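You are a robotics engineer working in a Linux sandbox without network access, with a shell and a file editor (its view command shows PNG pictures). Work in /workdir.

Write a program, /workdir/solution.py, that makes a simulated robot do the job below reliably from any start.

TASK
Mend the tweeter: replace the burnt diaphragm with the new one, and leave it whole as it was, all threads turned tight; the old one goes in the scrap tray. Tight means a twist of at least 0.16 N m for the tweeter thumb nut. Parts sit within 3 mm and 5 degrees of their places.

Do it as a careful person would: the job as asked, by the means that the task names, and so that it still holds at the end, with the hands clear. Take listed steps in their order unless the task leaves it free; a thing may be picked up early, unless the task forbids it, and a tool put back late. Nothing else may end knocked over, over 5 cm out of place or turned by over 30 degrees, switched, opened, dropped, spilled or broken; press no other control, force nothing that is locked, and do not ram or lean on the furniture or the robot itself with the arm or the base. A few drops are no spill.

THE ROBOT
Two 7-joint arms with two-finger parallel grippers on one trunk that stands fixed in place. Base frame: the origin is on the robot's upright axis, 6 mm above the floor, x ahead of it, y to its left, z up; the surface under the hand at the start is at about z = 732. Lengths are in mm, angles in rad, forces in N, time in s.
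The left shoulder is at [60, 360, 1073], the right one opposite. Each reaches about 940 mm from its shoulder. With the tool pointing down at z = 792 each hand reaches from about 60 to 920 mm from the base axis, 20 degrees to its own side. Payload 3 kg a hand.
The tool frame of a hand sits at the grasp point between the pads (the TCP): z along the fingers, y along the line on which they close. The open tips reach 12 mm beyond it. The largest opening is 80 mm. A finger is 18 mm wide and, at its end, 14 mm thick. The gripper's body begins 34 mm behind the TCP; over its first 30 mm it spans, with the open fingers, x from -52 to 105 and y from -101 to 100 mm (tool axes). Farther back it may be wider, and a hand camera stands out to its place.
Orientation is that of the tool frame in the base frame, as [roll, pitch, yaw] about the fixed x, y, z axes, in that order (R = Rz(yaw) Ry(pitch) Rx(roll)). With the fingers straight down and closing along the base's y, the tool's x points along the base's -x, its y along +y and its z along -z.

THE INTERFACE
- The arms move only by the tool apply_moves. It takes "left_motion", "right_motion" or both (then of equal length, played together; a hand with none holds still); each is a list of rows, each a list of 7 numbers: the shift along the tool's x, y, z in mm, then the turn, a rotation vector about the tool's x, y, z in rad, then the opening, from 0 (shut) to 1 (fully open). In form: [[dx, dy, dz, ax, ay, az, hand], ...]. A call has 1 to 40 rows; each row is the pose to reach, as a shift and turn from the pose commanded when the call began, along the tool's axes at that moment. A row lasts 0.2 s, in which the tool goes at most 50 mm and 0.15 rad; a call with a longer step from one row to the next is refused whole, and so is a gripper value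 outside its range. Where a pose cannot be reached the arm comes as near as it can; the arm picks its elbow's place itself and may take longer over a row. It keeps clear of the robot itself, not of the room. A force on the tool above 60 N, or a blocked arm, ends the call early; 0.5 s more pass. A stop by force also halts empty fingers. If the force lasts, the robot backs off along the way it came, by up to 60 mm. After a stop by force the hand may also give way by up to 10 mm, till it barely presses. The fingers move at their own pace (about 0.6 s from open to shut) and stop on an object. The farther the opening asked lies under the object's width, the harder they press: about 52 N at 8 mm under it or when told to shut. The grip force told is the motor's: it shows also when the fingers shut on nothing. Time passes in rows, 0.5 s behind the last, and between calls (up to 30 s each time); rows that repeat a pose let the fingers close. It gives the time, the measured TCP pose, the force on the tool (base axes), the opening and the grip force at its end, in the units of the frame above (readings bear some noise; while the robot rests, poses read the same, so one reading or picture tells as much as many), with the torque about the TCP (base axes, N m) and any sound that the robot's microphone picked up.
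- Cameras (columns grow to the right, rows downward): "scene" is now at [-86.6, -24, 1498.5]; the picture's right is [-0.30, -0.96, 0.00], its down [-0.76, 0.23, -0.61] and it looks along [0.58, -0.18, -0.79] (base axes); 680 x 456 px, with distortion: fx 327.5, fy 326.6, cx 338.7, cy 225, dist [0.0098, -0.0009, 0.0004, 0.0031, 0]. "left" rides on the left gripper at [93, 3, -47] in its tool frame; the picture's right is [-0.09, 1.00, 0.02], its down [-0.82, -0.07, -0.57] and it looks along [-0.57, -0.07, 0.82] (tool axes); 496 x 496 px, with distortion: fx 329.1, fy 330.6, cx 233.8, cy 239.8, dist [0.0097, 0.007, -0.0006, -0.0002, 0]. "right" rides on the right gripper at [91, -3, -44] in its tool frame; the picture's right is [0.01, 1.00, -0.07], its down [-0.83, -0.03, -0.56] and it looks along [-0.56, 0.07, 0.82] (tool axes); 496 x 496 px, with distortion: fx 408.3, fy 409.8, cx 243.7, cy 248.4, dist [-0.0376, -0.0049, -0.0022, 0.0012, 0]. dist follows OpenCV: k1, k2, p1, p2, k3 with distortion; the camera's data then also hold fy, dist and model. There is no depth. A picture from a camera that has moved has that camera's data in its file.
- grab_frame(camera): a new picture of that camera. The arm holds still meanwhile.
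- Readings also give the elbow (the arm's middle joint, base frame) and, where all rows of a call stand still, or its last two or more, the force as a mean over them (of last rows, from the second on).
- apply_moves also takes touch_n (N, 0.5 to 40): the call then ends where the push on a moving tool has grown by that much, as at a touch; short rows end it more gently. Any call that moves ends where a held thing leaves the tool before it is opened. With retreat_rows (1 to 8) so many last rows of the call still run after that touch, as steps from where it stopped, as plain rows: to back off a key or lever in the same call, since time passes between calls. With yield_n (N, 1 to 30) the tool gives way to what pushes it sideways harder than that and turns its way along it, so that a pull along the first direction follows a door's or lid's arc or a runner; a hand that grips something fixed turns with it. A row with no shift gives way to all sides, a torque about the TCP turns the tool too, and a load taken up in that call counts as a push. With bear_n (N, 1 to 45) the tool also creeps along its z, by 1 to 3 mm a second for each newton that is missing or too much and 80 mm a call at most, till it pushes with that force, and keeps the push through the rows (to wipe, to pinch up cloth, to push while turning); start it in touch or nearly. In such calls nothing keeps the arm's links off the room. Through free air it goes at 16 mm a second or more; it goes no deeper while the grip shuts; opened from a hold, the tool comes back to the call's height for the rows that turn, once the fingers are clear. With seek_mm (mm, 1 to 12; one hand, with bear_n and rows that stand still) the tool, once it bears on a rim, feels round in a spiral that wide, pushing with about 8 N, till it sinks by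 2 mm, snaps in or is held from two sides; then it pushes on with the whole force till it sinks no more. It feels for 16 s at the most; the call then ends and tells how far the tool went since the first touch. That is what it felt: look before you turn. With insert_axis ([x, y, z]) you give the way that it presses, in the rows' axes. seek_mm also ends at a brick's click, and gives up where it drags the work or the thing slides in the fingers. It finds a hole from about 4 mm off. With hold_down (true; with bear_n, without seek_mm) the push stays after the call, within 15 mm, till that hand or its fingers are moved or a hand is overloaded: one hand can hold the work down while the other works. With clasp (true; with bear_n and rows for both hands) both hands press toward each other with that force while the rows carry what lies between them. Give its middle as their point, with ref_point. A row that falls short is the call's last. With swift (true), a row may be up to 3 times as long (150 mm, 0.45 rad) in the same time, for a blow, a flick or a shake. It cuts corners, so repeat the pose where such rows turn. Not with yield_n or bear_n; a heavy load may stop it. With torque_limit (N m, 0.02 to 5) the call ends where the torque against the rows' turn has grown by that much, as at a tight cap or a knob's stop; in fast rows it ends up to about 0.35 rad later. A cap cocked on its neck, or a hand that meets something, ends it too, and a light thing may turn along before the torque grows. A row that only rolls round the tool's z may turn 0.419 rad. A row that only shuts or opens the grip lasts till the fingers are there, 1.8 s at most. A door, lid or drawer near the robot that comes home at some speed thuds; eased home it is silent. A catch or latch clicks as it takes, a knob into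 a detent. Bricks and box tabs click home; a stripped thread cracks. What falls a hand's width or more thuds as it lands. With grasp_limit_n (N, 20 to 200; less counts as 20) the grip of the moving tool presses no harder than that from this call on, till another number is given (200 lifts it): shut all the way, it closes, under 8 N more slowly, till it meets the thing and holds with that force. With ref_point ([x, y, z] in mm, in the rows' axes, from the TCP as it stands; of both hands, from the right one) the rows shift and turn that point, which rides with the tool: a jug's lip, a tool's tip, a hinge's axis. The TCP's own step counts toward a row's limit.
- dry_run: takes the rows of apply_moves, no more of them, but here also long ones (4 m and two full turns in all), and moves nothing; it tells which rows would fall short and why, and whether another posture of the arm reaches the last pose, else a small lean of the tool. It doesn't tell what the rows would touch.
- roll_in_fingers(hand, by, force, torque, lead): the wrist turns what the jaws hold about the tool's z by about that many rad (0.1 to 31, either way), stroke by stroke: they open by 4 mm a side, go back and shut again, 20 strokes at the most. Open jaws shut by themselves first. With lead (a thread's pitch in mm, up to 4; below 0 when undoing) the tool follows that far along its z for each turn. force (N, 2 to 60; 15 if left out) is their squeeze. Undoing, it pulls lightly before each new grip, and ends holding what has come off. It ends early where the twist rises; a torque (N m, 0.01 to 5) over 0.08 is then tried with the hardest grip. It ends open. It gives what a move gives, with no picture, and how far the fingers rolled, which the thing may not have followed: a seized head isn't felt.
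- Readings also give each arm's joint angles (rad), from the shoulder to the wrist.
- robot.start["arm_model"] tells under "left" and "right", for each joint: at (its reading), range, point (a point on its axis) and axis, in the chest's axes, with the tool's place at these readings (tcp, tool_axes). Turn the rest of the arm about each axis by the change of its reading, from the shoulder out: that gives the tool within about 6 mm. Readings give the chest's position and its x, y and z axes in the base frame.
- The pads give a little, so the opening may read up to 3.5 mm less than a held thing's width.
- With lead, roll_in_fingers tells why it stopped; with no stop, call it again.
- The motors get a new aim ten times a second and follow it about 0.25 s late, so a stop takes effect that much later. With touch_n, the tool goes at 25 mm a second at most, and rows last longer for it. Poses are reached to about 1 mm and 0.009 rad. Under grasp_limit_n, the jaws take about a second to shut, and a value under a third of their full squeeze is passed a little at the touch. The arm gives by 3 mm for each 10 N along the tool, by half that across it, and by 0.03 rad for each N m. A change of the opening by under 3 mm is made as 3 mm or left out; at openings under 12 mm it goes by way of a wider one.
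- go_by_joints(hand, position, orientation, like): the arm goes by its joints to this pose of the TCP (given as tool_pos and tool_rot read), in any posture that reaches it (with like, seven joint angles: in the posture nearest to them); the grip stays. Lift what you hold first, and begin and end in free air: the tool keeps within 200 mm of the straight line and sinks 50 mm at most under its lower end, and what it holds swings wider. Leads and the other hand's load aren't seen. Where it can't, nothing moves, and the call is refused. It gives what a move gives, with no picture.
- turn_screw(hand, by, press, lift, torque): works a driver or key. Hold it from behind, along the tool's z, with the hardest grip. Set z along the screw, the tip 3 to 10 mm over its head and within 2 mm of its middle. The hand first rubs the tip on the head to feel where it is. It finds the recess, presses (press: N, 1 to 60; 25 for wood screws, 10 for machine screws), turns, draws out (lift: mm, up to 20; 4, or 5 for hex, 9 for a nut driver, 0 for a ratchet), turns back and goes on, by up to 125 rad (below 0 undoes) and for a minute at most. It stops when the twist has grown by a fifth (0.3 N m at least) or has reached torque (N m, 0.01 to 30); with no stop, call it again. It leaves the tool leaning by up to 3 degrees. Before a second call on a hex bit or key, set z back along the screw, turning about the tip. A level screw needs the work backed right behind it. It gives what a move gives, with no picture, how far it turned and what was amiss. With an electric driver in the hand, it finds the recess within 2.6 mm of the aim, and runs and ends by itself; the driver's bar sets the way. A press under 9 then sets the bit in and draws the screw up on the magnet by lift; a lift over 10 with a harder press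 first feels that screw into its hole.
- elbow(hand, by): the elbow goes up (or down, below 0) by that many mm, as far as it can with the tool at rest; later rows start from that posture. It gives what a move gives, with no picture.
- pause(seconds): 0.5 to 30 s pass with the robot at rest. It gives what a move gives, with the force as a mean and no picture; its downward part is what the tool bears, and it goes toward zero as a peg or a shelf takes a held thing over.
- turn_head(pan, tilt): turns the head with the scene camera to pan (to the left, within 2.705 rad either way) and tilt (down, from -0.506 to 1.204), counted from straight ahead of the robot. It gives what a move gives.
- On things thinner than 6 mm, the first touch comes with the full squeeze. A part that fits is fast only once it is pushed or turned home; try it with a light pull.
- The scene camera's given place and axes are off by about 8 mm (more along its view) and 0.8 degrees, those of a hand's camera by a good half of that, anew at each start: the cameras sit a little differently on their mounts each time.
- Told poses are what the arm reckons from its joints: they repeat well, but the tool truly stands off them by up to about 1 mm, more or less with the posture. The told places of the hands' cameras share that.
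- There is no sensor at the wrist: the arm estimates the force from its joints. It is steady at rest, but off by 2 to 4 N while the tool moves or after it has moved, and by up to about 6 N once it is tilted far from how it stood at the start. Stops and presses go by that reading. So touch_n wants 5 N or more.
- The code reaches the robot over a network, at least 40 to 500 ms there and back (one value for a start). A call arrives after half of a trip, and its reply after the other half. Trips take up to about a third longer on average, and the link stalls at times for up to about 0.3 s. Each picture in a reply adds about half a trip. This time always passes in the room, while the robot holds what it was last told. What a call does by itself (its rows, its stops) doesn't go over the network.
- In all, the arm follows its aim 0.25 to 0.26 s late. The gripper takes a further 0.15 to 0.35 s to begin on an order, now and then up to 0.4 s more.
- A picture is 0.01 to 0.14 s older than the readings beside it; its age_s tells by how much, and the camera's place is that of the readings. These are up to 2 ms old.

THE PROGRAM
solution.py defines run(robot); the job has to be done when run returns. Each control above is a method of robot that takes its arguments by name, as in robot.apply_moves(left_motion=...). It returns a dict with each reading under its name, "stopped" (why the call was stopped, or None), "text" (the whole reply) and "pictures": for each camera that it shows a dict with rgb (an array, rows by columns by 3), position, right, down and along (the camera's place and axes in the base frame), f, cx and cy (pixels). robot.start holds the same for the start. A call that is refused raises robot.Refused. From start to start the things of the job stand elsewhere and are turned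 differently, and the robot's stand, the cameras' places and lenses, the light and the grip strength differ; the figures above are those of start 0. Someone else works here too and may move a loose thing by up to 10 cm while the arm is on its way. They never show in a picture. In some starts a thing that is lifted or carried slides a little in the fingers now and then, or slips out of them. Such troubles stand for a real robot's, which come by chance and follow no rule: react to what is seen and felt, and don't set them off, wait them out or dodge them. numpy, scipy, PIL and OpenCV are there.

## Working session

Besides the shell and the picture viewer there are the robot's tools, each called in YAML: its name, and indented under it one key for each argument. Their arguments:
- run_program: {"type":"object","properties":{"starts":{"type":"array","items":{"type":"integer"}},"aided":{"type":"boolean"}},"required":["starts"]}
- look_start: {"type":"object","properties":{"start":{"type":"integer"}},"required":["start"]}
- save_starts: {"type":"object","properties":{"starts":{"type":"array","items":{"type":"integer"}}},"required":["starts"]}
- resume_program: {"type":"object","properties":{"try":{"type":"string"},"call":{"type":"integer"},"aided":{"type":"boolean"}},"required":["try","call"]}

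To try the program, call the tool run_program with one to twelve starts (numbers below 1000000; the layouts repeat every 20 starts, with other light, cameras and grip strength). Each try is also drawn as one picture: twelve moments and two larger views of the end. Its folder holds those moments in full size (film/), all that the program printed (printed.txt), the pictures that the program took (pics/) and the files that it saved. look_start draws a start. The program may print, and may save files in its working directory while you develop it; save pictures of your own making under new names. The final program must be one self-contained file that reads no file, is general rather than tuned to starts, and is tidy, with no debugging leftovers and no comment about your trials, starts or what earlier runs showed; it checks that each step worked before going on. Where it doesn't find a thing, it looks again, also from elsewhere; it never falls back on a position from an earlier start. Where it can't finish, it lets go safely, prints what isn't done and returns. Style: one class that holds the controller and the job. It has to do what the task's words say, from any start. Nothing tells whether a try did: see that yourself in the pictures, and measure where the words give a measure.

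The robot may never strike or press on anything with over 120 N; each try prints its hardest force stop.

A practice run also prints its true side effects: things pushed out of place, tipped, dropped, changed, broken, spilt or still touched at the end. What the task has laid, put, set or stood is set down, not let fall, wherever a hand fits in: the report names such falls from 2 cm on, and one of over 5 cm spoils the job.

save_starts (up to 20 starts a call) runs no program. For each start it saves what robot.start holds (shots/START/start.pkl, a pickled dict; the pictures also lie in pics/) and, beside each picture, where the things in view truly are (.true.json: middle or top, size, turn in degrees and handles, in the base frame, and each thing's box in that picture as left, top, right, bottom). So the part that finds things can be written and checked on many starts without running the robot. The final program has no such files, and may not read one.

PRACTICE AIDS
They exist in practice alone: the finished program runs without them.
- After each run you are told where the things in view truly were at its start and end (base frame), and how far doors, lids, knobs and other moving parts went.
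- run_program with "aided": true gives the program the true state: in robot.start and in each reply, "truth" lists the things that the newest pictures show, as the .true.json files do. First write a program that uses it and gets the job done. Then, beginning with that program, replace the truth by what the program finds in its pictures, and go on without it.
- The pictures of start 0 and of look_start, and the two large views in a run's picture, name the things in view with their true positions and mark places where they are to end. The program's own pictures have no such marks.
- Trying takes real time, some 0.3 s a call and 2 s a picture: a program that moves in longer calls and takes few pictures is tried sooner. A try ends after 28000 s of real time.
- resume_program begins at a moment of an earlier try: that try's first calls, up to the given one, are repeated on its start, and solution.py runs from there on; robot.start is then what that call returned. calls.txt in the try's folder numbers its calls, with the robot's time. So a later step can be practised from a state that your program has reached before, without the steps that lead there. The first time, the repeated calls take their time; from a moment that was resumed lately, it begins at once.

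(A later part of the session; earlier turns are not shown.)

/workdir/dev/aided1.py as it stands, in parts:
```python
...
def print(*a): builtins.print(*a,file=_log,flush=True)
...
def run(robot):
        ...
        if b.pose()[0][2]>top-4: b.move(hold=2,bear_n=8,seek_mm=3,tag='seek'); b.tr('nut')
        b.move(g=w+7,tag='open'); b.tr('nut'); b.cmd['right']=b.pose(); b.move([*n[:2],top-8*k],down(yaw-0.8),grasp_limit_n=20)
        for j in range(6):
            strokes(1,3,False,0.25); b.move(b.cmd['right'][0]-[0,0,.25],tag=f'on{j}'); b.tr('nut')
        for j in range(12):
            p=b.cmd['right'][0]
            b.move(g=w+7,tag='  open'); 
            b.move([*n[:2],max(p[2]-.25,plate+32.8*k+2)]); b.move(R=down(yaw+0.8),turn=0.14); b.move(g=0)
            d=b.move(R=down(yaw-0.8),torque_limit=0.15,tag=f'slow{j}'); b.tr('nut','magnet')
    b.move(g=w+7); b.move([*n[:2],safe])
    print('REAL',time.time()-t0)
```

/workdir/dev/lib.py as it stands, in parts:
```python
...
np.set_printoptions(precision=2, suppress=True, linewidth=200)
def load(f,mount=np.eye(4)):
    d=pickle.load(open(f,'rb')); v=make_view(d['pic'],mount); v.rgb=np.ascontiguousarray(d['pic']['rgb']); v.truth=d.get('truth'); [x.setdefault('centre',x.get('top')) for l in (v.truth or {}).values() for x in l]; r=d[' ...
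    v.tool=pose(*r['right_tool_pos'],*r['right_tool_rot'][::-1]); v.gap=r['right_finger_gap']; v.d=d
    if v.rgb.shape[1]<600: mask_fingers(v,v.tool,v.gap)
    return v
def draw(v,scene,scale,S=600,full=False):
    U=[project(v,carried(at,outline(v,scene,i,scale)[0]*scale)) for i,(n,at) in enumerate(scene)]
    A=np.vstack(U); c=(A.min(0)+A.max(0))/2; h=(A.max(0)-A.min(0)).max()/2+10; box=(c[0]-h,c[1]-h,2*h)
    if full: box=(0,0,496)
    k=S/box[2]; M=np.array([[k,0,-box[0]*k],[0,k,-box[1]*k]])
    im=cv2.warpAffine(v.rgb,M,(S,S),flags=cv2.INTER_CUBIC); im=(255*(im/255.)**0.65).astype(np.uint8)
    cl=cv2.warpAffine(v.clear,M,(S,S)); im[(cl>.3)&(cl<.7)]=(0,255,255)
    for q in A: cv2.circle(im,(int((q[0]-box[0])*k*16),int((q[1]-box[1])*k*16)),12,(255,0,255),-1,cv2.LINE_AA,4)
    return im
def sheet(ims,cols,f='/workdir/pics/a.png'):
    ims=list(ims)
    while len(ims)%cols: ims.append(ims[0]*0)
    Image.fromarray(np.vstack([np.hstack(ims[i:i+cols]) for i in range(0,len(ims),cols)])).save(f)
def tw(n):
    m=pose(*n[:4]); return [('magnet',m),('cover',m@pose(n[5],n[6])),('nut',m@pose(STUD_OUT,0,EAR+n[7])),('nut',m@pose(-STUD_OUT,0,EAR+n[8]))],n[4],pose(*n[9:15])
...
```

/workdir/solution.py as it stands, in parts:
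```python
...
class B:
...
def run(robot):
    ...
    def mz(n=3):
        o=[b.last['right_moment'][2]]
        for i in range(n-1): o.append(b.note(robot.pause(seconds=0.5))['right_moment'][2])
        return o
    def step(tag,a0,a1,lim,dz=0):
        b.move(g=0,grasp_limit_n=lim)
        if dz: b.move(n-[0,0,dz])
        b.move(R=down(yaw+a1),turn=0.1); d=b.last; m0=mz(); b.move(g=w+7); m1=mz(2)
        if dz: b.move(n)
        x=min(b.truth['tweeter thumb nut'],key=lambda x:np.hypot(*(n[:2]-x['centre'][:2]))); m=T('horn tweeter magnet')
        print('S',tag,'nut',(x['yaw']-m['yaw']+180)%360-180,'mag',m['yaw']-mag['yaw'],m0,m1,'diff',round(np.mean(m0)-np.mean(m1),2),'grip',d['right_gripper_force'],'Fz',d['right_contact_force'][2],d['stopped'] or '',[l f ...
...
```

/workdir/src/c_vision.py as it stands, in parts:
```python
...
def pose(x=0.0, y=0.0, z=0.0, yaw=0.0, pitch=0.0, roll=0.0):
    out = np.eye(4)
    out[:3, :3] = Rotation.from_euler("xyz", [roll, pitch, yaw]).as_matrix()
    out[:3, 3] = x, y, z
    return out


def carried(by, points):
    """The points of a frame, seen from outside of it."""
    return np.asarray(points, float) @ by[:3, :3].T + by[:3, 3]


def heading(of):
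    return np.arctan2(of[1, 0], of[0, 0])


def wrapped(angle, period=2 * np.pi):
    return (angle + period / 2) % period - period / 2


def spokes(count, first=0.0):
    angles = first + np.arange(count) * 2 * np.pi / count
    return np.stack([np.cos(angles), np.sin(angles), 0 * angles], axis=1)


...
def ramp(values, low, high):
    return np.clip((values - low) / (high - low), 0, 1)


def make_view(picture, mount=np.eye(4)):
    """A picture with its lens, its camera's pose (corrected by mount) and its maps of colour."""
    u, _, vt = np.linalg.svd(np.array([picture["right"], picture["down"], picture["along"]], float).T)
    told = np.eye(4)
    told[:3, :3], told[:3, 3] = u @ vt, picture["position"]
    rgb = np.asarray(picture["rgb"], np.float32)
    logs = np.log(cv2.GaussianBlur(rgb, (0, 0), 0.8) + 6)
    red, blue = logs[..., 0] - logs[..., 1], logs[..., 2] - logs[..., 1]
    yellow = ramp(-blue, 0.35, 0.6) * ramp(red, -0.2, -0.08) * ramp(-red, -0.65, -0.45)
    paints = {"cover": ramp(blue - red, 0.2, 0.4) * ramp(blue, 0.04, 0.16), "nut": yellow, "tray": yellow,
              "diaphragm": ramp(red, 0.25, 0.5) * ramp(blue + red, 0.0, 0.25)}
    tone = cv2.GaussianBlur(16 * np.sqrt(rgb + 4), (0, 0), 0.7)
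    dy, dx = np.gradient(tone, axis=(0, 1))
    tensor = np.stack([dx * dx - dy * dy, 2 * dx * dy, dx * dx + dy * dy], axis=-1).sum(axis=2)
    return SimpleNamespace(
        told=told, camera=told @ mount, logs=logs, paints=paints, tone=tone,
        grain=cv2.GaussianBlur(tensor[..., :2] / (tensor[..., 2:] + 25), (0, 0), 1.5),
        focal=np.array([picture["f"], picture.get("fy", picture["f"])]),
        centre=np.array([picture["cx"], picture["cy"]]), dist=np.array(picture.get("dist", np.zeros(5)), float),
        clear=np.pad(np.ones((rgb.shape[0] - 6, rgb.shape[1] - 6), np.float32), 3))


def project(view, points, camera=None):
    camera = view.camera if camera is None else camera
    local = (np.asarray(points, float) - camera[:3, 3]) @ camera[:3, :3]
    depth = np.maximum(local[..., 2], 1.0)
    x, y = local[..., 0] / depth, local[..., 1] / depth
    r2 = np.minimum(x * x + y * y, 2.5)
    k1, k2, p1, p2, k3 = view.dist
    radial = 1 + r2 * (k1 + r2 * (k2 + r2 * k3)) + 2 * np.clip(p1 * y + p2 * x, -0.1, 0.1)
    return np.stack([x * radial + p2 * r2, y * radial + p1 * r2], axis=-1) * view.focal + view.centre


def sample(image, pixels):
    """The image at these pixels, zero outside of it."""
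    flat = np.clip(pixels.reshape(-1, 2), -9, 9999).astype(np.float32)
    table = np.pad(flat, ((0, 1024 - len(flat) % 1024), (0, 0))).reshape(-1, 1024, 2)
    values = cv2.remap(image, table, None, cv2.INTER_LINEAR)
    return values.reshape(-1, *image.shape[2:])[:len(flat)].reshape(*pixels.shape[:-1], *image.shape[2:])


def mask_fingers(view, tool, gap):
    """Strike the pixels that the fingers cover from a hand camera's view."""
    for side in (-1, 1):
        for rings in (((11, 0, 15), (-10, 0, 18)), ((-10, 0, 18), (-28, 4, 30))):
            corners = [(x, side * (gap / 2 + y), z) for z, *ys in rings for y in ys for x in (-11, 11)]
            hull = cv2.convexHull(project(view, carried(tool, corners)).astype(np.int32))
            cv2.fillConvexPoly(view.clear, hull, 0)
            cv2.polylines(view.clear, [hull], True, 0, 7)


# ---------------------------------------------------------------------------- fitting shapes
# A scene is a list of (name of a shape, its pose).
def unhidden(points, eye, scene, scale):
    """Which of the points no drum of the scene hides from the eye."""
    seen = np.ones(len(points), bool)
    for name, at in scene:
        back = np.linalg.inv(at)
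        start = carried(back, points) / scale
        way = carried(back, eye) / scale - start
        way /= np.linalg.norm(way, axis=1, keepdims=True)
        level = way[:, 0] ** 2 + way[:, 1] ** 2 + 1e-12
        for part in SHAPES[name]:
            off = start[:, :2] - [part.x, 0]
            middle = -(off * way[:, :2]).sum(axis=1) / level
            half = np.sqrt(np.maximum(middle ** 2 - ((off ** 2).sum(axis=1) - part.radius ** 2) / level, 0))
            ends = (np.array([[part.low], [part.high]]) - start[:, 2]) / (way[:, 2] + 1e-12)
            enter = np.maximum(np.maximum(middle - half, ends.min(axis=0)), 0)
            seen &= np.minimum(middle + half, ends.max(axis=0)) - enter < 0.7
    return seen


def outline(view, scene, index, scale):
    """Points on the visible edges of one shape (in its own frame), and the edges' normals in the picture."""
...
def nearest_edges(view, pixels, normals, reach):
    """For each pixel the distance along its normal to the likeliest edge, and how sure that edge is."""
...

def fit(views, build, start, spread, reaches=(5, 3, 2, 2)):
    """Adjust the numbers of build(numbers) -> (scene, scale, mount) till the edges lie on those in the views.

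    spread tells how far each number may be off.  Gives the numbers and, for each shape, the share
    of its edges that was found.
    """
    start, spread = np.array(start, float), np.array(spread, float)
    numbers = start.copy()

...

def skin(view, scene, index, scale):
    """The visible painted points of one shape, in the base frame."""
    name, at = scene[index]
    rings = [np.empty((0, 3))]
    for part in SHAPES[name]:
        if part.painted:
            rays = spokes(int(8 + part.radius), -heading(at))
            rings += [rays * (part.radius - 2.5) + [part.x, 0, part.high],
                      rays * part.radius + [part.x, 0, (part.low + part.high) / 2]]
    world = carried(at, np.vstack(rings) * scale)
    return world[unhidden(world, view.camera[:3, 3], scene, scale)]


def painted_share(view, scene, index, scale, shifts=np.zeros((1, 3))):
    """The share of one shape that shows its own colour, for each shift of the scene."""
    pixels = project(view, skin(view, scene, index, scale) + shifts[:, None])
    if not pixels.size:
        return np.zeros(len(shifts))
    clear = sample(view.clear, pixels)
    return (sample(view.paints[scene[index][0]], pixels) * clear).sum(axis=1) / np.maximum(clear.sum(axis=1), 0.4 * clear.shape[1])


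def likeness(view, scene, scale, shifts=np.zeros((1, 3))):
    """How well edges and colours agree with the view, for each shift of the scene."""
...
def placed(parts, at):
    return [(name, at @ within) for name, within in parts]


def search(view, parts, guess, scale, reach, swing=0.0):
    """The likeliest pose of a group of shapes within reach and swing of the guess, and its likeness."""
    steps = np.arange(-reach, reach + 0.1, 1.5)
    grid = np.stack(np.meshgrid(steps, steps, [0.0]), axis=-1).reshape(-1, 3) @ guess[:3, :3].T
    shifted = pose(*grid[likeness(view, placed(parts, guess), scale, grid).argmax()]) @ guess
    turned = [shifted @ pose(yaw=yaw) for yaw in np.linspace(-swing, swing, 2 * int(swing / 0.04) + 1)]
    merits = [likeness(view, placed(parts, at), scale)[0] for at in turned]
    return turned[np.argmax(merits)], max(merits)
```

View /workdir/pics/a.png

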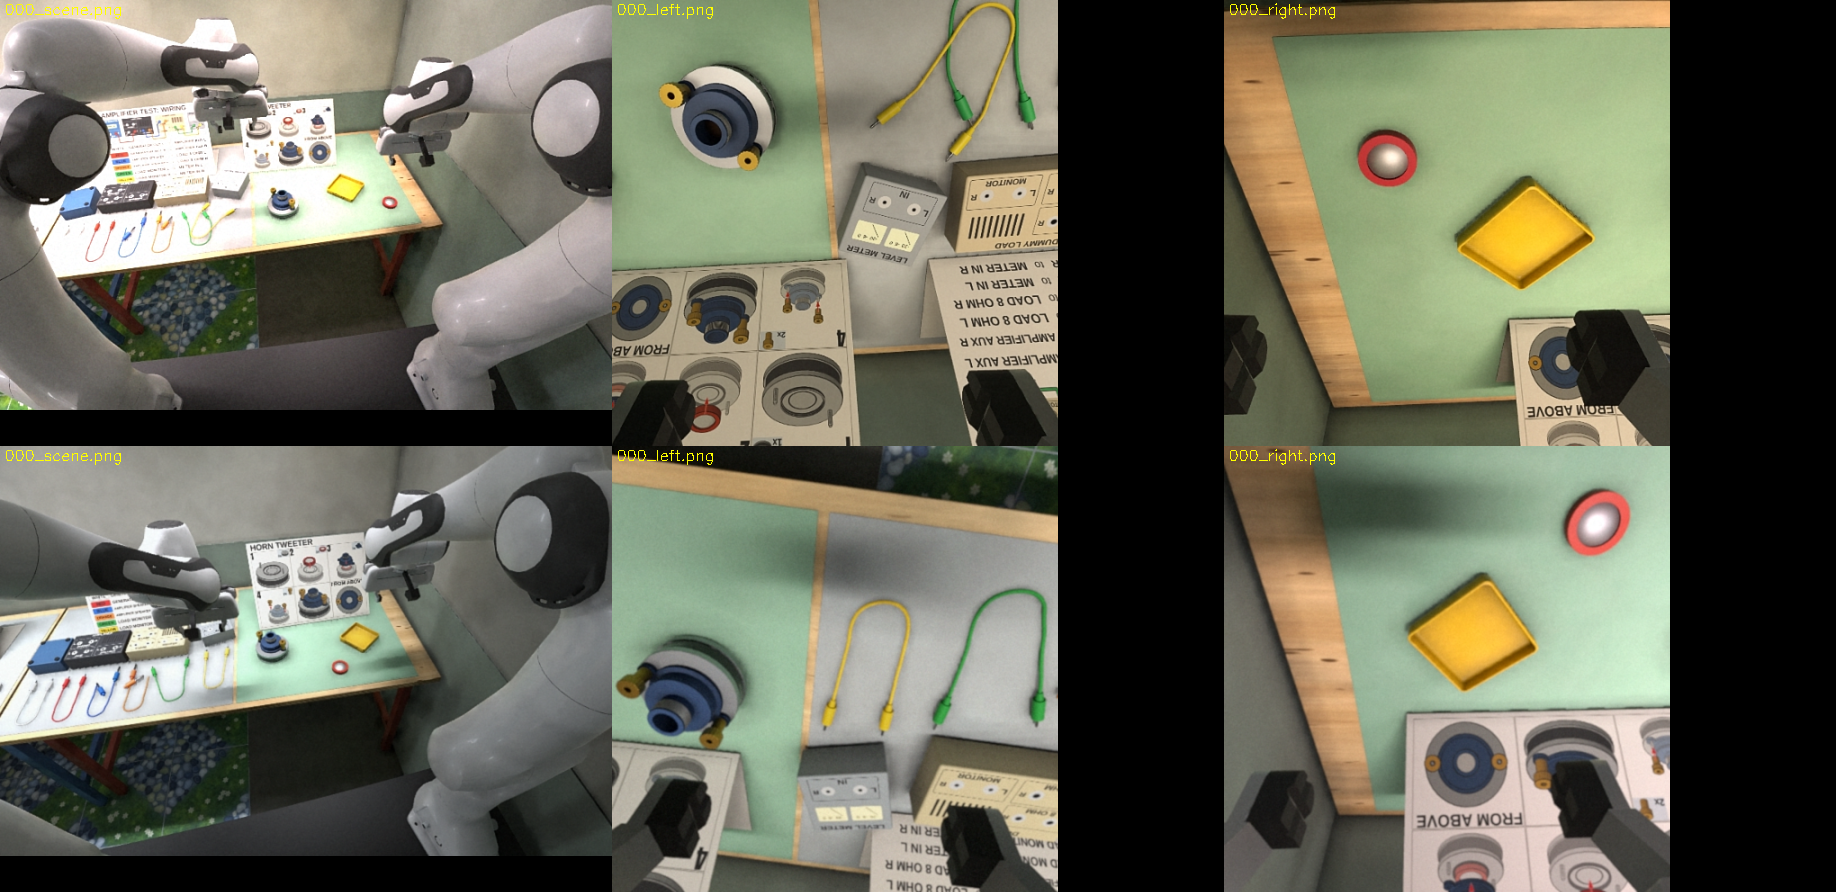

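```bash
cd /workdir && python - <<'E'
s=open('src/c_vision.py').read()
# lens handling
s=s.replace('''def make_view(picture, mount=np.eye(4)):
    """A picture with its lens, its camera's pose (corrected by mount) and its maps of colour."""''','''def make_view(picture):
    """A picture with its camera, its maps of colour and its maps of edges."""''')
s=s.replace('''    told = np.eye(4)
    told[:3, :3], told[:3, 3] = u @ vt, picture["position"]''','''    camera = pose(*picture["position"])
    camera[:3, :3] = u @ vt''')
s=s.replace("told=told, camera=told @ mount, logs","camera=camera, logs")
s=s.replace('''def project(view, points, camera=None):
    camera = view.camera if camera is None else camera
    local = (np.asarray(points, float) - camera[:3, 3]) @ camera[:3, :3]''','''def corrected(view, errors):
    """The view with the errors of its camera's pose (six numbers) and focal length (a share) put right."""
    return SimpleNamespace(**{**vars(view), "camera": view.camera @ pose(*errors[:6]),
                              "focal": view.focal * (1 + errors[6])})


def project(view, points):
    local = (np.asarray(points, float) - view.camera[:3, 3]) @ view.camera[:3, :3]''')
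a=s.index('def mask_fingers'); b=s.index('# ---------------------------------------------------------------------------- fitting')
s=s[:a]+'''def mask_fingers(view, hand, gap):
    """Strike the pixels that the fingers cover from a hand camera's view."""
    for side in (-1, 1):
        for levels in (((-11, 0, 15), (10, 0, 18)), ((10, 0, 18), (28, 4, 30))):
            corners = [(x, side * (gap / 2 + y), z) for z, *ys in levels for y in ys for x in (-11, 11)]
            hull = cv2.convexHull(project(view, carried(hand, corners)).astype(np.int32))
            cv2.fillConvexPoly(view.clear, hull, 0)
            cv2.polylines(view.clear, [hull], True, 0, 7)


'''+s[b:]
a=s.index('def fit('); b=s.index('def skin(')
s=s[:a]+'''def fit(view, build, spread):
    """Adjust the numbers of build(numbers) -> (scene, scale), from zero on, till the edges lie on the view's.

    spread tells how large each number may be.  Gives the numbers and, for each shape, the share
    of its edges that was found.
    """
    numbers = np.zeros(len(spread))
    steps = np.diag(spread)[np.flatnonzero(spread)]

    def pixels_at(values):
        scene, scale = build(values)
        return project(view, np.vstack([carried(at, points * scale) for (_, at), (points, _) in zip(scene, lines)]))

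    for reach in (7, 4, 3, 2):
        scene, scale = build(numbers)
        lines = [outline(view, scene, index, scale) for index in range(len(scene))]
        normals, pixels = np.vstack([line[1] for line in lines]), pixels_at(numbers)
        distance, sure = nearest_edges(view, pixels, normals, reach)
        goals, shown = pixels + distance[:, None] * normals, sample(view.clear, pixels) > 0.99
        slopes = np.array([((pixels_at(numbers + 1e-3 * step) - pixels) * normals).sum(axis=1) / 1e-3 for step in steps])
        for _ in range(4):
            miss = ((pixels_at(numbers) - goals) * normals).sum(axis=1)
            weighted = slopes * sure * shown / (1 + (miss / (0.3 * reach)) ** 2) / 2
            numbers -= steps.T @ np.linalg.solve(weighted @ slopes.T + np.eye(len(steps)),
                                                 weighted @ miss + steps @ numbers / (steps ** 2).sum(axis=1))
    found = shown & (sure > 0.05) & (np.abs(miss) < 1.4)
    owner = np.repeat(np.arange(len(lines)), [len(line[0]) for line in lines])
    return numbers, np.bincount(owner, found, len(lines)) / np.maximum(np.bincount(owner, shown, len(lines)), 20)


'''+s[b:]
open('src/c_vision.py','w').write(s)
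s=open('dev/lib.py').read()
a=s.index('def load('); b=s.index('def draw')
s=s[:a]+'''DOWN=np.diag([-1.,1,-1,1])
def load(f,err=np.zeros(7)):
    d=pickle.load(open(f,'rb')); v=corrected(make_view(d['pic']),err); v.rgb=np.ascontiguousarray(d['pic']['rgb']); v.truth=d.get('truth'); r=d['read']
    [x.setdefault('centre',x.get('top')) for l in (v.truth or {}).values() for x in l]
    v.hand=pose(*r['right_tool_pos'],*r['right_tool_rot'][::-1])@DOWN; v.gap=r['right_finger_gap']; v.d=d
    if v.rgb.shape[1]<600: mask_fingers(v,v.hand,v.gap)
    return v
'''+s[b:s.index('def tw(n)')]
open('dev/lib.py','w').write(s)
E
cd dev; cat > t5.py <<'E'
from lib import *
from scipy.optimize import least_squares
cal=pickle.load(open('cal.pkl','rb'))
NM={'horn tweeter magnet':'magnet','throat cover':'cover','tweeter thumb nut':'nut','new diaphragm':'diaphragm','burnt diaphragm':'diaphragm'}
def whole(k,a=.7,b=.7): return [('magnet',pose()),('cover',pose()),('nut',pose(STUD_OUT*k,0,EAR*k+a)),('nut',pose(-STUD_OUT*k,0,EAR*k+b))]
def jobs():
  for r,n in cal.items():
    for f in sorted(glob.glob(r+'/x_*.pkl')):
        nm=f.split('x_')[-1][:-4]; b=nm.rstrip('0123456789'); k=n[4]
        parts={'tw':whole(k),'nut':whole(k),'cov':whole(k)[:2],'covgrip':whole(k)[:2],'seat':whole(k)[:1],'old':whole(k)[:1]+[('diaphragm',pose())],'in':whole(k)[:1]+[('diaphragm',pose())],'oldgrip':whole(k)[:1]+[('diaphragm',pose())],'new':[('diaphragm',pose())],'newb':[('diaphragm',pose())],'covpark':[('cover',pose())],'covhand':[('cover',pose())],'nutpark':[('nut',pose())],'nuthand':[('nut',pose())]}.get(b)
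        if nm=='atnut0': parts=whole(k)
        if parts is None or ('009' in r and nm in('tw0','tw3','tw4')): continue
        v=load(f,np.r_[n[7:],0]); key={'magnet':'horn tweeter magnet','cover':'throat cover','nut':'tweeter thumb nut','diaphragm':'new diaphragm'}[parts[0][0]]
        t=min(v.truth[key],key=lambda x:np.linalg.norm(x['centre']-v.hand[:3,3]))
        z=n[2] if key[0]=='h' else t['foot_top_z'][0]
        yield r[-7:]+nm,v,parts,pose(*t['centre'][:2],z,np.radians(t['yaw'])),k
def meas(v,parts,at,k):
    at,m=search(v,parts,at,k,3)
    def b(n): return [(nm,at@pose(*n[:4])@w@pose(*n[4+3*i:7+3*i])) for i,(nm,w) in enumerate(parts)],k
    sp=[2,2,1.5,.02]+sum([[0,0,0] if i==0 else [.1,.1,1] if nm=='nut' else [.4,.4,0] for i,(nm,w) in enumerate(parts)],[])
    n,q=fit(v,b,sp); return b(n)[0],n,q,m
if __name__=='__main__':
  ims=[]
  for name,v,parts,at,k in jobs():
    sc,n,q,m=meas(v,parts,at,k)
    if name in sys.argv[1:]: ims.append(draw(v,sc,k,660)); print(name,n,q,m)
  sheet(ims,3)
E
python t5.py _start5atnut0 _start5covhand _start5oldgrip _start5seat0 _start5nuthand0 start42newb
```

```text
_start5atnut0 [ 0.33  1.07  0.57  0.01  0.    0.    0.    0.24  0.1   0.    0.    0.01 -0.33 -0.   -0.01 -0.25] [0.88 0.68 0.35 0.98] 0.4110914582817947
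_start5covhand [-0.47 -0.43  0.47  0.01  0.    0.    0.  ] [0.87] 0.6766002426527511
_start5nuthand0 [ 0.08  0.24 -0.01  0.    0.    0.    0.  ] [0.99] 0.8138121465122794
_start5oldgrip [-0.3  -0.35  0.08  0.01  0.    0.    0.    0.53  0.54  0.  ] [0.69 0.97] 0.5195318716433173
_start5seat0 [-0.31  0.95 -0.18 -0.01  0.    0.    0.  ] [0.91] 0.5065151998270355
start42newb [-0.45  1.93  2.32 -0.    0.    0.    0.  ] [0.86] 0.9070499724904894
```

View /workdir/pics/a.png

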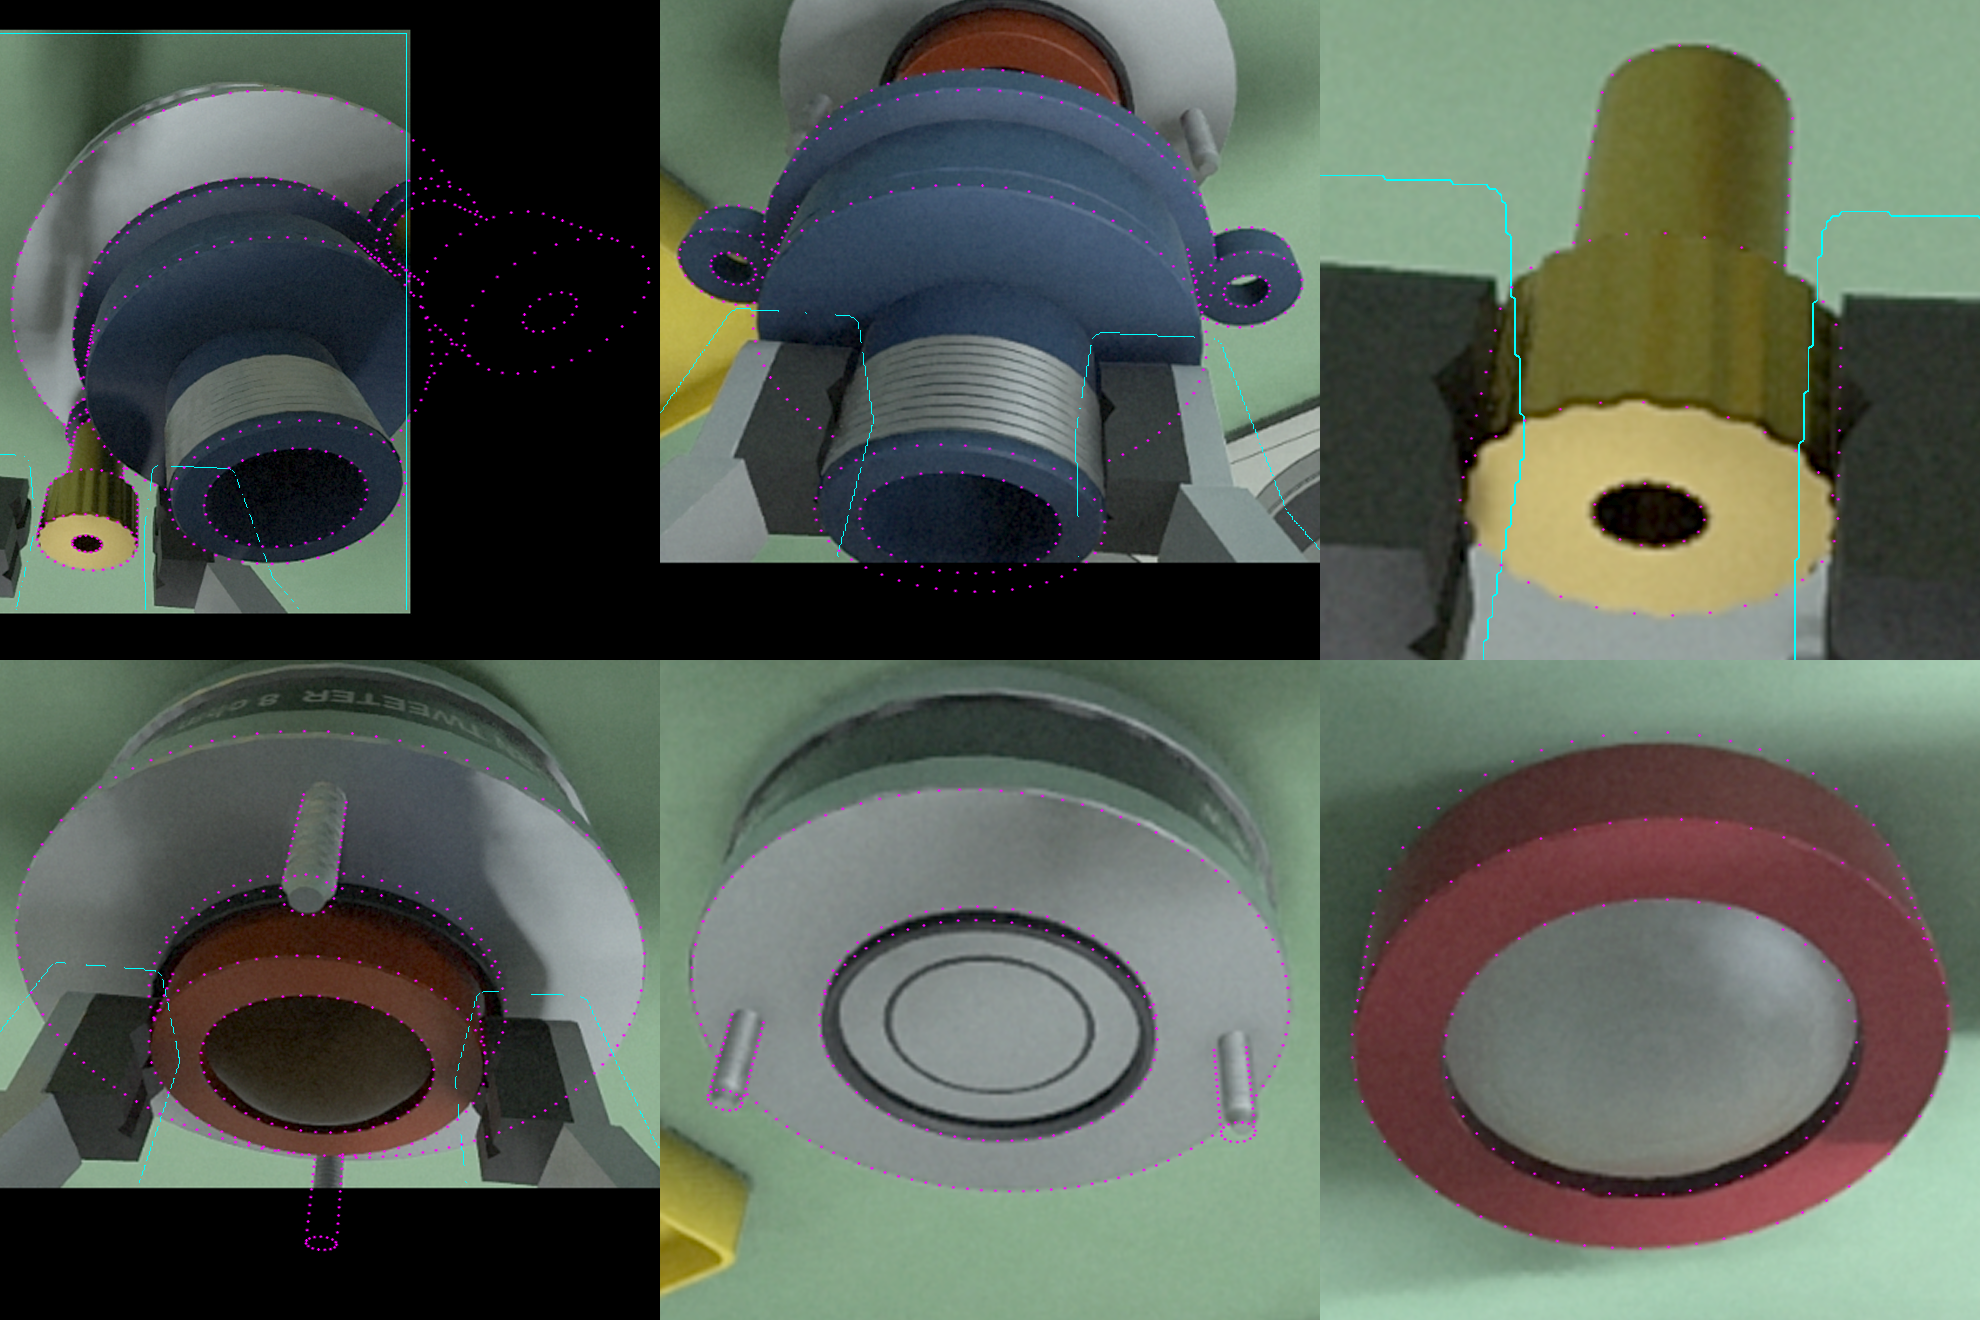

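```bash
cd /workdir/dev; cat > t6.py <<'E'
from t5 import *
SHAPES['magnet'][1].edges='tbh'; SHAPES['magnet'][1].bore=25.3; SHAPES['diaphragm'][0].high=11
J=list(jobs())
keys=[]
for nm,ds in SHAPES.items():
    for j,d in enumerate(ds):
        if d.x<0: continue
        for a in ['radius','high']+(['bore'] if 'h' in d.edges else [])+(['low'] if (nm,j)==('nut',1) else []):
            if (nm,j)==('magnet',0) or (nm,j,a)==('nut',0,'high'): continue
            keys.append((nm,j,a))
for it in range(4):
    H=np.eye(len(keys))*1; g=np.zeros(len(keys)); Q=[]
    for name,v,parts,at,k in J:
        sc,n,q,m=meas(v,parts,at,k); Q.append(q.mean())
        A=[];B=[];R=[];W=[]
        for i,(nm,P) in enumerate(sc):
            pts,nr=outline(v,sc,i,k); u=project(v,carried(P,pts*k)); d,s=nearest_edges(v,u,nr,3); w=s*(sample(v.clear,u)>.99)/(1+(d/1.)**2)
            D=lambda dp:((project(v,carried(P,(pts+dp*1e-2)*k))-u)*nr).sum(1)/1e-2
            a=np.zeros((len(pts),len(keys))); b=np.zeros((len(pts),16))
            for c,(kn,j,att) in enumerate(keys):
                if kn!=nm: continue
                dr=SHAPES[nm][j]
                for x in {dr.x,-dr.x}:
                    off=(pts-[x,0,0])*[1,1,0]; rr=np.linalg.norm(off,axis=1); onr=abs(rr-dr.radius)<1e-6; onb=abs(rr-dr.bore)<1e-6
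                    if att in('radius','bore'): a[:,c]+=D(off/rr[:,None])*(onr if att=='radius' else onb)
                    else: a[:,c]+=D(np.array([0,0,1.]))*((onr|onb)&(abs(pts[:,2]-getattr(dr,att))<1e-6))
            for e in range(3): b[:,e]=b[:,4+3*i+e]=D(np.eye(3)[e])
            b[:,3]=D(np.cross([0,0,1],pts+parts[i][1][:3,3]/k))/40
            A.append(a);B.append(b);R.append(d);W.append(w)
        A,B,R,W=np.vstack(A),np.vstack(B),np.concatenate(R),np.concatenate(W)/2
        sp=np.array([2,2,.5,1]+sum([[1e-3]*3 if i==0 or i>=len(parts) else [.1,.1,.5] if parts[i][0]=='nut' else [.3,.3,1e-3] for i in range(4)],[]))
        r0=np.zeros(16); r0[2]=-n[2]/.25
        Hb=np.linalg.inv(B.T*W@B+np.diag(1/sp**2)); C=A.T*W@B
        H+=A.T*W@A-C@Hb@C.T; g+=A.T*W@R-C@Hb@(B.T*W@R+r0)
    dx=np.linalg.solve(H,g)
    for (nm,j,att),e in zip(keys,dx):
        ref=SHAPES[nm][j]; val=getattr(ref,att)+e
        for d in SHAPES[nm]:
            if d is ref or (ref.x and d.x==-ref.x): setattr(d,att,val)
    print(np.mean(Q),[(nm[:3],j,att[0],round(getattr(SHAPES[nm][j],att),2)) for nm,j,att in keys])
E
python t6.py | sed 's/np.float64//g'
```

```text
0.8897378726936126 [('mag', 1, 'r', (28.09)), ('mag', 1, 'h', (2.51)), ('mag', 1, 'b', (25.2)), ('mag', 2, 'r', (2.68)), ('mag', 2, 'h', (18.16)), ('cov', 0, 'r', (35.56)), ('cov', 0, 'h', (5.09)), ('cov', 1, 'r', (31.31)), ('cov', 1, 'h', (19.81)), ('cov', 2, 'r', (8.61)), ('cov', 2, 'h', (5.35)), ('cov', 2, 'b', (3.36)), ('cov', 4, 'r', (16.26)), ('cov', 4, 'h', (41.9)), ('cov', 4, 'b', (11.29)), ('nut', 0, 'r', (6.39)), ('nut', 1, 'r', (9.83)), ('nut', 1, 'h', (27.27)), ('nut', 1, 'b', (2.85)), ('nut', 1, 'l', (17.42)), ('dia', 0, 'r', (24.68)), ('dia', 0, 'h', (10.79)), ('dia', 0, 'b', (17.23))]
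0.9112185081682412 [('mag', 1, 'r', (28.01)), ('mag', 1, 'h', (2.26)), ('mag', 1, 'b', (25.17)), ('mag', 2, 'r', (2.67)), ('mag', 2, 'h', (17.97)), ('cov', 0, 'r', (35.61)), ('cov', 0, 'h', (4.83)), ('cov', 1, 'r', (31.21)), ('cov', 1, 'h', (19.7)), ('cov', 2, 'r', (8.63)), ('cov', 2, 'h', (5.24)), ('cov', 2, 'b', (3.26)), ('cov', 4, 'r', (16.23)), ('cov', 4, 'h', (41.84)), ('cov', 4, 'b', (11.29)), ('nut', 0, 'r', (6.38)), ('nut', 1, 'r', (9.82)), ('nut', 1, 'h', (27.27)), ('nut', 1, 'b', (2.84)), ('nut', 1, 'l', (17.47)), ('dia', 0, 'r', (24.73)), ('dia', 0, 'h', (10.67)), ('dia', 0, 'b', (17.33))]
0.9140518409278042 [('mag', 1, 'r', (27.98)), ('mag', 1, 'h', (2.12)), ('mag', 1, 'b', (25.15)), ('mag', 2, 'r', (2.67)), ('mag', 2, 'h', (17.76)), ('cov', 0, 'r', (35.64)), ('cov', 0, 'h', (4.71)), ('cov', 1, 'r', (31.16)), ('cov', 1, 'h', (19.63)), ('cov', 2, 'r', (8.65)), ('cov', 2, 'h', (5.16)), ('cov', 2, 'b', (3.21)), ('cov', 4, 'r', (16.19)), ('cov', 4, 'h', (41.81)), ('cov', 4, 'b', (11.3)), ('nut', 0, 'r', (6.37)), ('nut', 1, 'r', (9.81)), ('nut', 1, 'h', (27.29)), ('nut', 1, 'b', (2.83)), ('nut', 1, 'l', (17.52)), ('dia', 0, 'r', (24.75)), ('dia', 0, 'h', (10.61)), ('dia', 0, 'b', (17.37))]
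0.9144785250908412 [('mag', 1, 'r', (27.98)), ('mag', 1, 'h', (1.87)), ('mag', 1, 'b', (25.11)), ('mag', 2, 'r', (2.67)), ('mag', 2, 'h', (17.55)), ('cov', 0, 'r', (35.66)), ('cov', 0, 'h', (4.67)), ('cov', 1, 'r', (31.15)), ('cov', 1, 'h', (19.59)), ('cov', 2, 'r', (8.67)), ('cov', 2, 'h', (5.1)), ('cov', 2, 'b', (3.17)), ('cov', 4, 'r', (16.15)), ('cov', 4, 'h', (41.8)), ('cov', 4, 'b', (11.3)), ('nut', 0, 'r', (6.36)), ('nut', 1, 'r', (9.81)), ('nut', 1, 'h', (27.32)), ('nut', 1, 'b', (2.83)), ('nut', 1, 'l', (17.54)), ('dia', 0, 'r', (24.76)), ('dia', 0, 'h', (10.58)), ('dia', 0, 'b', (17.39))]
```

```bash
cd /workdir && cat > src/a_head.py <<'E'
"""Mend a horn tweeter: undo its two thumb nuts, lift off the throat cover, swap the burnt
diaphragm for the new one, and put everything together again with the nuts tight.

The head camera finds the work mat.  The right hand does the work; its camera is calibrated on
the tweeter and then measures every part before it is taken, in the fingers, and once it is put.
Lengths are in mm and angles in rad; a pose is a 4 x 4 matrix.
"""
from types import SimpleNamespace

import cv2
import numpy as np
from numpy.linalg import inv, norm
from scipy import ndimage
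from scipy.optimize import least_squares
from scipy.spatial.transform import Rotation
E
cat > src/b_shapes.py <<'E'

# ---------------------------------------------------------------------------- the parts
# Their sizes are in hundredths of the magnet's width; the scale is measured.
PLATE = 32.4        # the magnet's top plate over the bench
STUD_OUT = 41.0     # a stud from the magnet's axis
STUD_TOP = 18.0     # a stud's tip over the plate
EAR = 5.1           # thickness of the cover's ears


def drum(radius, low, high, edges, bore=0.0, x=0.0, painted=True):
    """An upright cylinder.  Its clear edges: t(op), b(ottom), s(ides), h(ole in the top)."""
    return SimpleNamespace(radius=radius, low=low, high=high, edges=edges, bore=bore, x=x, painted=painted)


SHAPES = {
    "magnet": [drum(50.0, -PLATE, 0.0, "t", painted=False), drum(28.0, 0.0, 2.2, "tbh", 25.2, painted=False),
               *(drum(2.7, 0.0, STUD_TOP, "st", x=x, painted=False) for x in (STUD_OUT, -STUD_OUT))],
    "cover": [drum(35.6, 0.0, 4.8, "tb", painted=False), drum(31.2, 4.8, 19.7, "ts"),
              *(drum(8.6, 0.0, EAR, "tbh", 3.2, x) for x in (STUD_OUT, -STUD_OUT)), drum(16.2, 19.7, 41.8, "th", 11.3)],
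    "nut": [drum(6.4, 0.0, 17.5, "bs"), drum(9.8, 17.5, 27.3, "tbsh", 2.85)],
    "diaphragm": [drum(24.7, 0.0, 10.6, "tbsh", 17.3)],
}

# A part is held by its topmost drum: the grasp point over that drum's top (mm), the squeeze (N),
# and how far over its seat the part first meets the tweeter.
GRASPS = {"cover": SimpleNamespace(over=-7.0, force=45, entry=STUD_TOP),
          "nut": SimpleNamespace(over=1.0, force=40, entry=STUD_TOP - EAR),
          "diaphragm": SimpleNamespace(over=4.5, force=25, entry=2.2)}
NUTS = {"first nut": STUD_OUT, "second nut": -STUD_OUT}


def kind_of(name):
    return name.split()[-1]
E
sed -i 's/np\.linalg\.inv/inv/g; s/np\.linalg\.norm/norm/g' src/c_vision.py src/d_map.py
python - <<'E'
s=open('/workdir/src/c_vision.py').read()
s=s.replace('SHAPES[name]','SHAPES[kind_of(name)]').replace('view.paints[scene[index][0]]','view.paints[kind_of(scene[index][0])]')
s=s.replace('''def mask_fingers(view, hand, gap):
    """Strike the pixels that the fingers cover from a hand camera's view."""
    for side in (-1, 1):
        for levels in (((-11, 0, 15), (10, 0, 18)), ((10, 0, 18), (28, 4, 30))):
            corners = [(x, side * (gap / 2 + y), z) for z, *ys in levels for y in ys for x in (-11, 11)]
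            hull = cv2.convexHull(project(view, carried(hand, corners)).astype(np.int32))
            cv2.fillConvexPoly(view.clear, hull, 0)
            cv2.polylines(view.clear, [hull], True, 0, 7)
''','''def masked(view, bodies):
    """The view without the pixels that these convex bodies (lists of corners) cover."""
    clear = view.clear.copy()
    for corners in bodies:
        hull = cv2.convexHull(project(view, corners).astype(np.int32))
        cv2.fillConvexPoly(clear, hull, 0)
        cv2.polylines(clear, [hull], True, 0, 7)
    return SimpleNamespace(**{**vars(view), "clear": clear})


def finger_bodies(hand, gap):
    return [carried(hand, [(x, side * (gap / 2 + y), z) for z, *ys in levels for y in ys for x in (-10, 10)])
            for side in (-1, 1) for levels in (((-10, 0, 15), (10, 0, 18)), ((10, 0, 18), (28, 4, 30)))]


def drum_bodies(name, at, scale):
    return [carried(at, np.vstack([spokes(16) * part.radius + [part.x, 0, z] for z in (part.low, part.high)]) * scale)
            for part in SHAPES[kind_of(name)]]
''')
s=s.replace('''def wrapped(''','''def tilt(of):
    return np.arccos(np.clip(of[2, 2], -1, 1))


def apart(one, other):
    """The level distance between two poses."""
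    return norm(one[:2, 3] - other[:2, 3])


def wrapped(''')
s=s.replace('''    turned = [shifted @ pose(yaw=yaw) for yaw in np.linspace(-swing, swing, 2 * int(swing / 0.04) + 1)]
    merits = [likeness(view, placed(parts, at), scale)[0] for at in turned]
    return turned[np.argmax(merits)], max(merits)''','''    turns = np.linspace(-swing, swing, 2 * int(swing / 0.04) + 1)
    merits = [likeness(view, placed(parts, shifted @ pose(yaw=turn)), scale)[0] - 0.003 * abs(turn) for turn in turns]
    return shifted @ pose(yaw=turns[np.argmax(merits)]), max(merits)''')
s=s.replace("for name, within in parts]","for name, within in parts.items()]")
open('/workdir/src/c_vision.py','w').write(s)
s=open('/workdir/dev/lib.py').read()
s=s.replace("mask_fingers(v,v.hand,v.gap)","v=masked(v,finger_bodies(v.hand,v.gap))").replace("[a-d]_","[a-e]_")
open('/workdir/dev/lib.py','w').write(s)
E
cat > src/d_map.py <<'E'


# ---------------------------------------------------------------------------- the bench from above
CELL = 4.0
CELLS = np.stack(np.meshgrid(np.arange(200, 1000, CELL), np.arange(-680, 320, CELL), indexing="ij"), axis=-1)


def from_above(view, image, z):
    """An image of the view as a map over CELLS, taking all that it shows to lie at height z."""
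    return sample(image, project(view, np.dstack([CELLS, np.full(CELLS.shape[:2], z)])))


def ring_mean(chart, inner, outer):
    """For each cell the mean over the cells from inner to outer mm away."""
    steps = np.arange(-int(outer / CELL), int(outer / CELL) + 1) * CELL
    away = np.hypot(*np.meshgrid(steps, steps))
    ring = (away >= inner) & (away <= outer)
    return cv2.filter2D(np.float32(chart), -1, np.float32(ring / ring.sum()), borderType=cv2.BORDER_CONSTANT)


def away_from(place):
    return norm(CELLS - place[:2], axis=-1)


def best_cell(merit):
    return CELLS.reshape(-1, 2)[merit.argmax()]


def largest_patch(cells):
    patches, _ = ndimage.label(ndimage.binary_opening(cells, iterations=2))
    return patches == 1 + np.bincount(patches.ravel(), minlength=2)[1:].argmax()


def bare_mat(views, bench):
    """The cells in which any of the views shows the work mat: the largest patch of the commonest green."""
    shown = np.array([from_above(view, view.clear, bench) > 0.99 for view in views])
    logs = np.array([cv2.GaussianBlur(from_above(view, view.logs, bench), (0, 0), 0.8) for view in views])
    hues = logs[..., ::2] - logs[..., 1:2]
    green = np.clip(np.minimum(-hues[..., 0], 0.1 - hues[..., 1]), 0, 0.3) * np.exp(logs[..., 1]) * shown
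    middle = away_from(best_cell(ring_mean(green.max(axis=0), 0, 200))) < 200
    alike = norm(hues - np.median(hues[shown & middle], axis=0), axis=-1) < 0.08
    bright = logs[..., 1] > np.median(logs[shown & middle][:, 1]) - 0.8
    return largest_patch((alike & bright & shown).any(axis=0))


def blobs(view, paint, z, radius, mat):
    """Patches of a colour that are about so large and stand alone, as (merit, place); mat round them counts."""
    chart = from_above(view, paint * view.clear, z)
    merit = ring_mean(chart, 0, radius) - ring_mean(chart, radius + 15, radius + 35)
    merit *= 0.2 + ring_mean(mat, radius + 20, radius + 50)
    found = []
    while merit.max() > 0.05 and len(found) < 3:
        found.append((merit.max(), best_cell(merit)))
        merit *= away_from(found[-1][1]) > 2 * radius
    return found


def tray_in(view, bench):
    """The pose of the square yellow tray if the view shows all of it, else None."""
    yellow = view.paints["tray"] * view.clear
    cells = largest_patch(ndimage.binary_fill_holes(from_above(view, yellow, bench + 3) > 0.5)
                          & ndimage.binary_fill_holes(from_above(view, yellow, bench + TRAY_RIM) > 0.5))
    if not cells.any():
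        return None
    middle, sides, degrees = cv2.minAreaRect(np.float32(CELLS[cells]))
    square = 80 < min(sides) and max(sides) < min(min(sides) + 12, 140)
    return pose(*middle, bench, np.radians(degrees)) if square else None
E
python - <<'E'
s=open('/workdir/src/b_shapes.py').read()
s=s.replace('NUTS = {','TRAY_FLOOR, TRAY_RIM, TRAY_HALF = 4.0, 22.0, 58.0       # the scrap tray, roughly, in mm\nNUTS = {')
open('/workdir/src/b_shapes.py','w').write(s)
E
cat > src/e_job.py <<'E'


# ---------------------------------------------------------------------------- the controller and the job
# The "hand" frame is the tool frame turned upright: z up when the fingers point down, y along the
# line on which they close, x away from the camera.
DOWN = np.diag([-1.0, 1.0, -1.0, 1.0])
SHOULDER = np.array([60.0, -360.0])
TRAVEL = 125.0      # height of the grasp point over the plate for carrying and looking
STROKE = 1.6        # how far the fingers can turn a nut and stay clear of the cover's neck
UNDO, DO_UP = 1, -1
TIGHT = 0.24        # N m; the job's 0.16 and a margin for the reading's error
TOUCH = 8           # N


class Setback(Exception):
    """A step did not go as it should and has to be taken up again."""


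class TweeterRepair:
    """Moves the right hand, keeps track of where the parts are, and does the job step by step."""

    def __init__(self, robot):
        self.robot = robot
        self.opening = 80.0
        self.lens = np.zeros(7)                 # errors of the hand camera
        self.scale, self.bench = 1.1, 735.0     # first guesses, till they are measured
        self.mat = None
        self.magnet = self.home = None          # pose of the magnet's plate: now, and as it was found
        self.fitted = {}                        # parts on the magnet, with their poses on it
        self.loose = {}                         # other things, with their poses on the bench
        self.held = None                        # the part in the fingers
        self.note(robot.start)

    # ------------------------------------------------------------------------ moving
    def note(self, reply):
        self.hand = pose(*reply["right_tool_pos"], *reply["right_tool_rot"][::-1]) @ DOWN
        self.gap = reply["right_finger_gap"]
        self.twist = reply["right_moment"][2]

    def play(self, poses, openings=None, **options):
        """One call through poses that count from the hand's present one.  Tells whether a touch or twist ended it."""
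        openings = openings or [self.opening] * len(poses)
        tools = [DOWN @ at @ DOWN for at in poses]
        rows = [[*at[:3, 3], *Rotation.from_matrix(at[:3, :3]).as_rotvec(), min(opening / 80, 1)]
                for at, opening in zip(tools, openings)]
        reply = self.robot.apply_moves(right_motion=np.array(rows).tolist(), **options)
        self.opening = openings[-1]
        self.note(reply)
        if self.held and self.gap < self.held.gap - 6:
            name, self.held = self.held.name, None
            raise Setback(f"the {name} slipped from the fingers")
        if reply["stopped"] and not {"touch_n", "torque_limit", "seek_mm"} & set(options):
            raise Setback(f"the arm was stopped: {reply['stopped']}")
        return bool(reply["stopped"])

    @staticmethod
    def easy_yaw(place, yaw, period=2 * np.pi):
        """Of the yaws that differ by whole periods, the one nearest to the middle of the wrist's range."""
        x, y = place[:2] - SHOULDER
        middle = np.arctan2(y, x) + np.pi / 4
        return middle + wrapped(yaw - middle, period)

    def move(self, goal, step=30.0, **options):
        """Take the hand to a pose in a straight line.  Tells whether a touch stopped it."""
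        ends = []
        for at in (self.hand, goal):
            roll, pitch, yaw = Rotation.from_matrix(at[:3, :3]).as_euler("xyz")
            ends.append(np.array([*at[:3, 3], self.easy_yaw(at[:3, 3], yaw), pitch, roll]))
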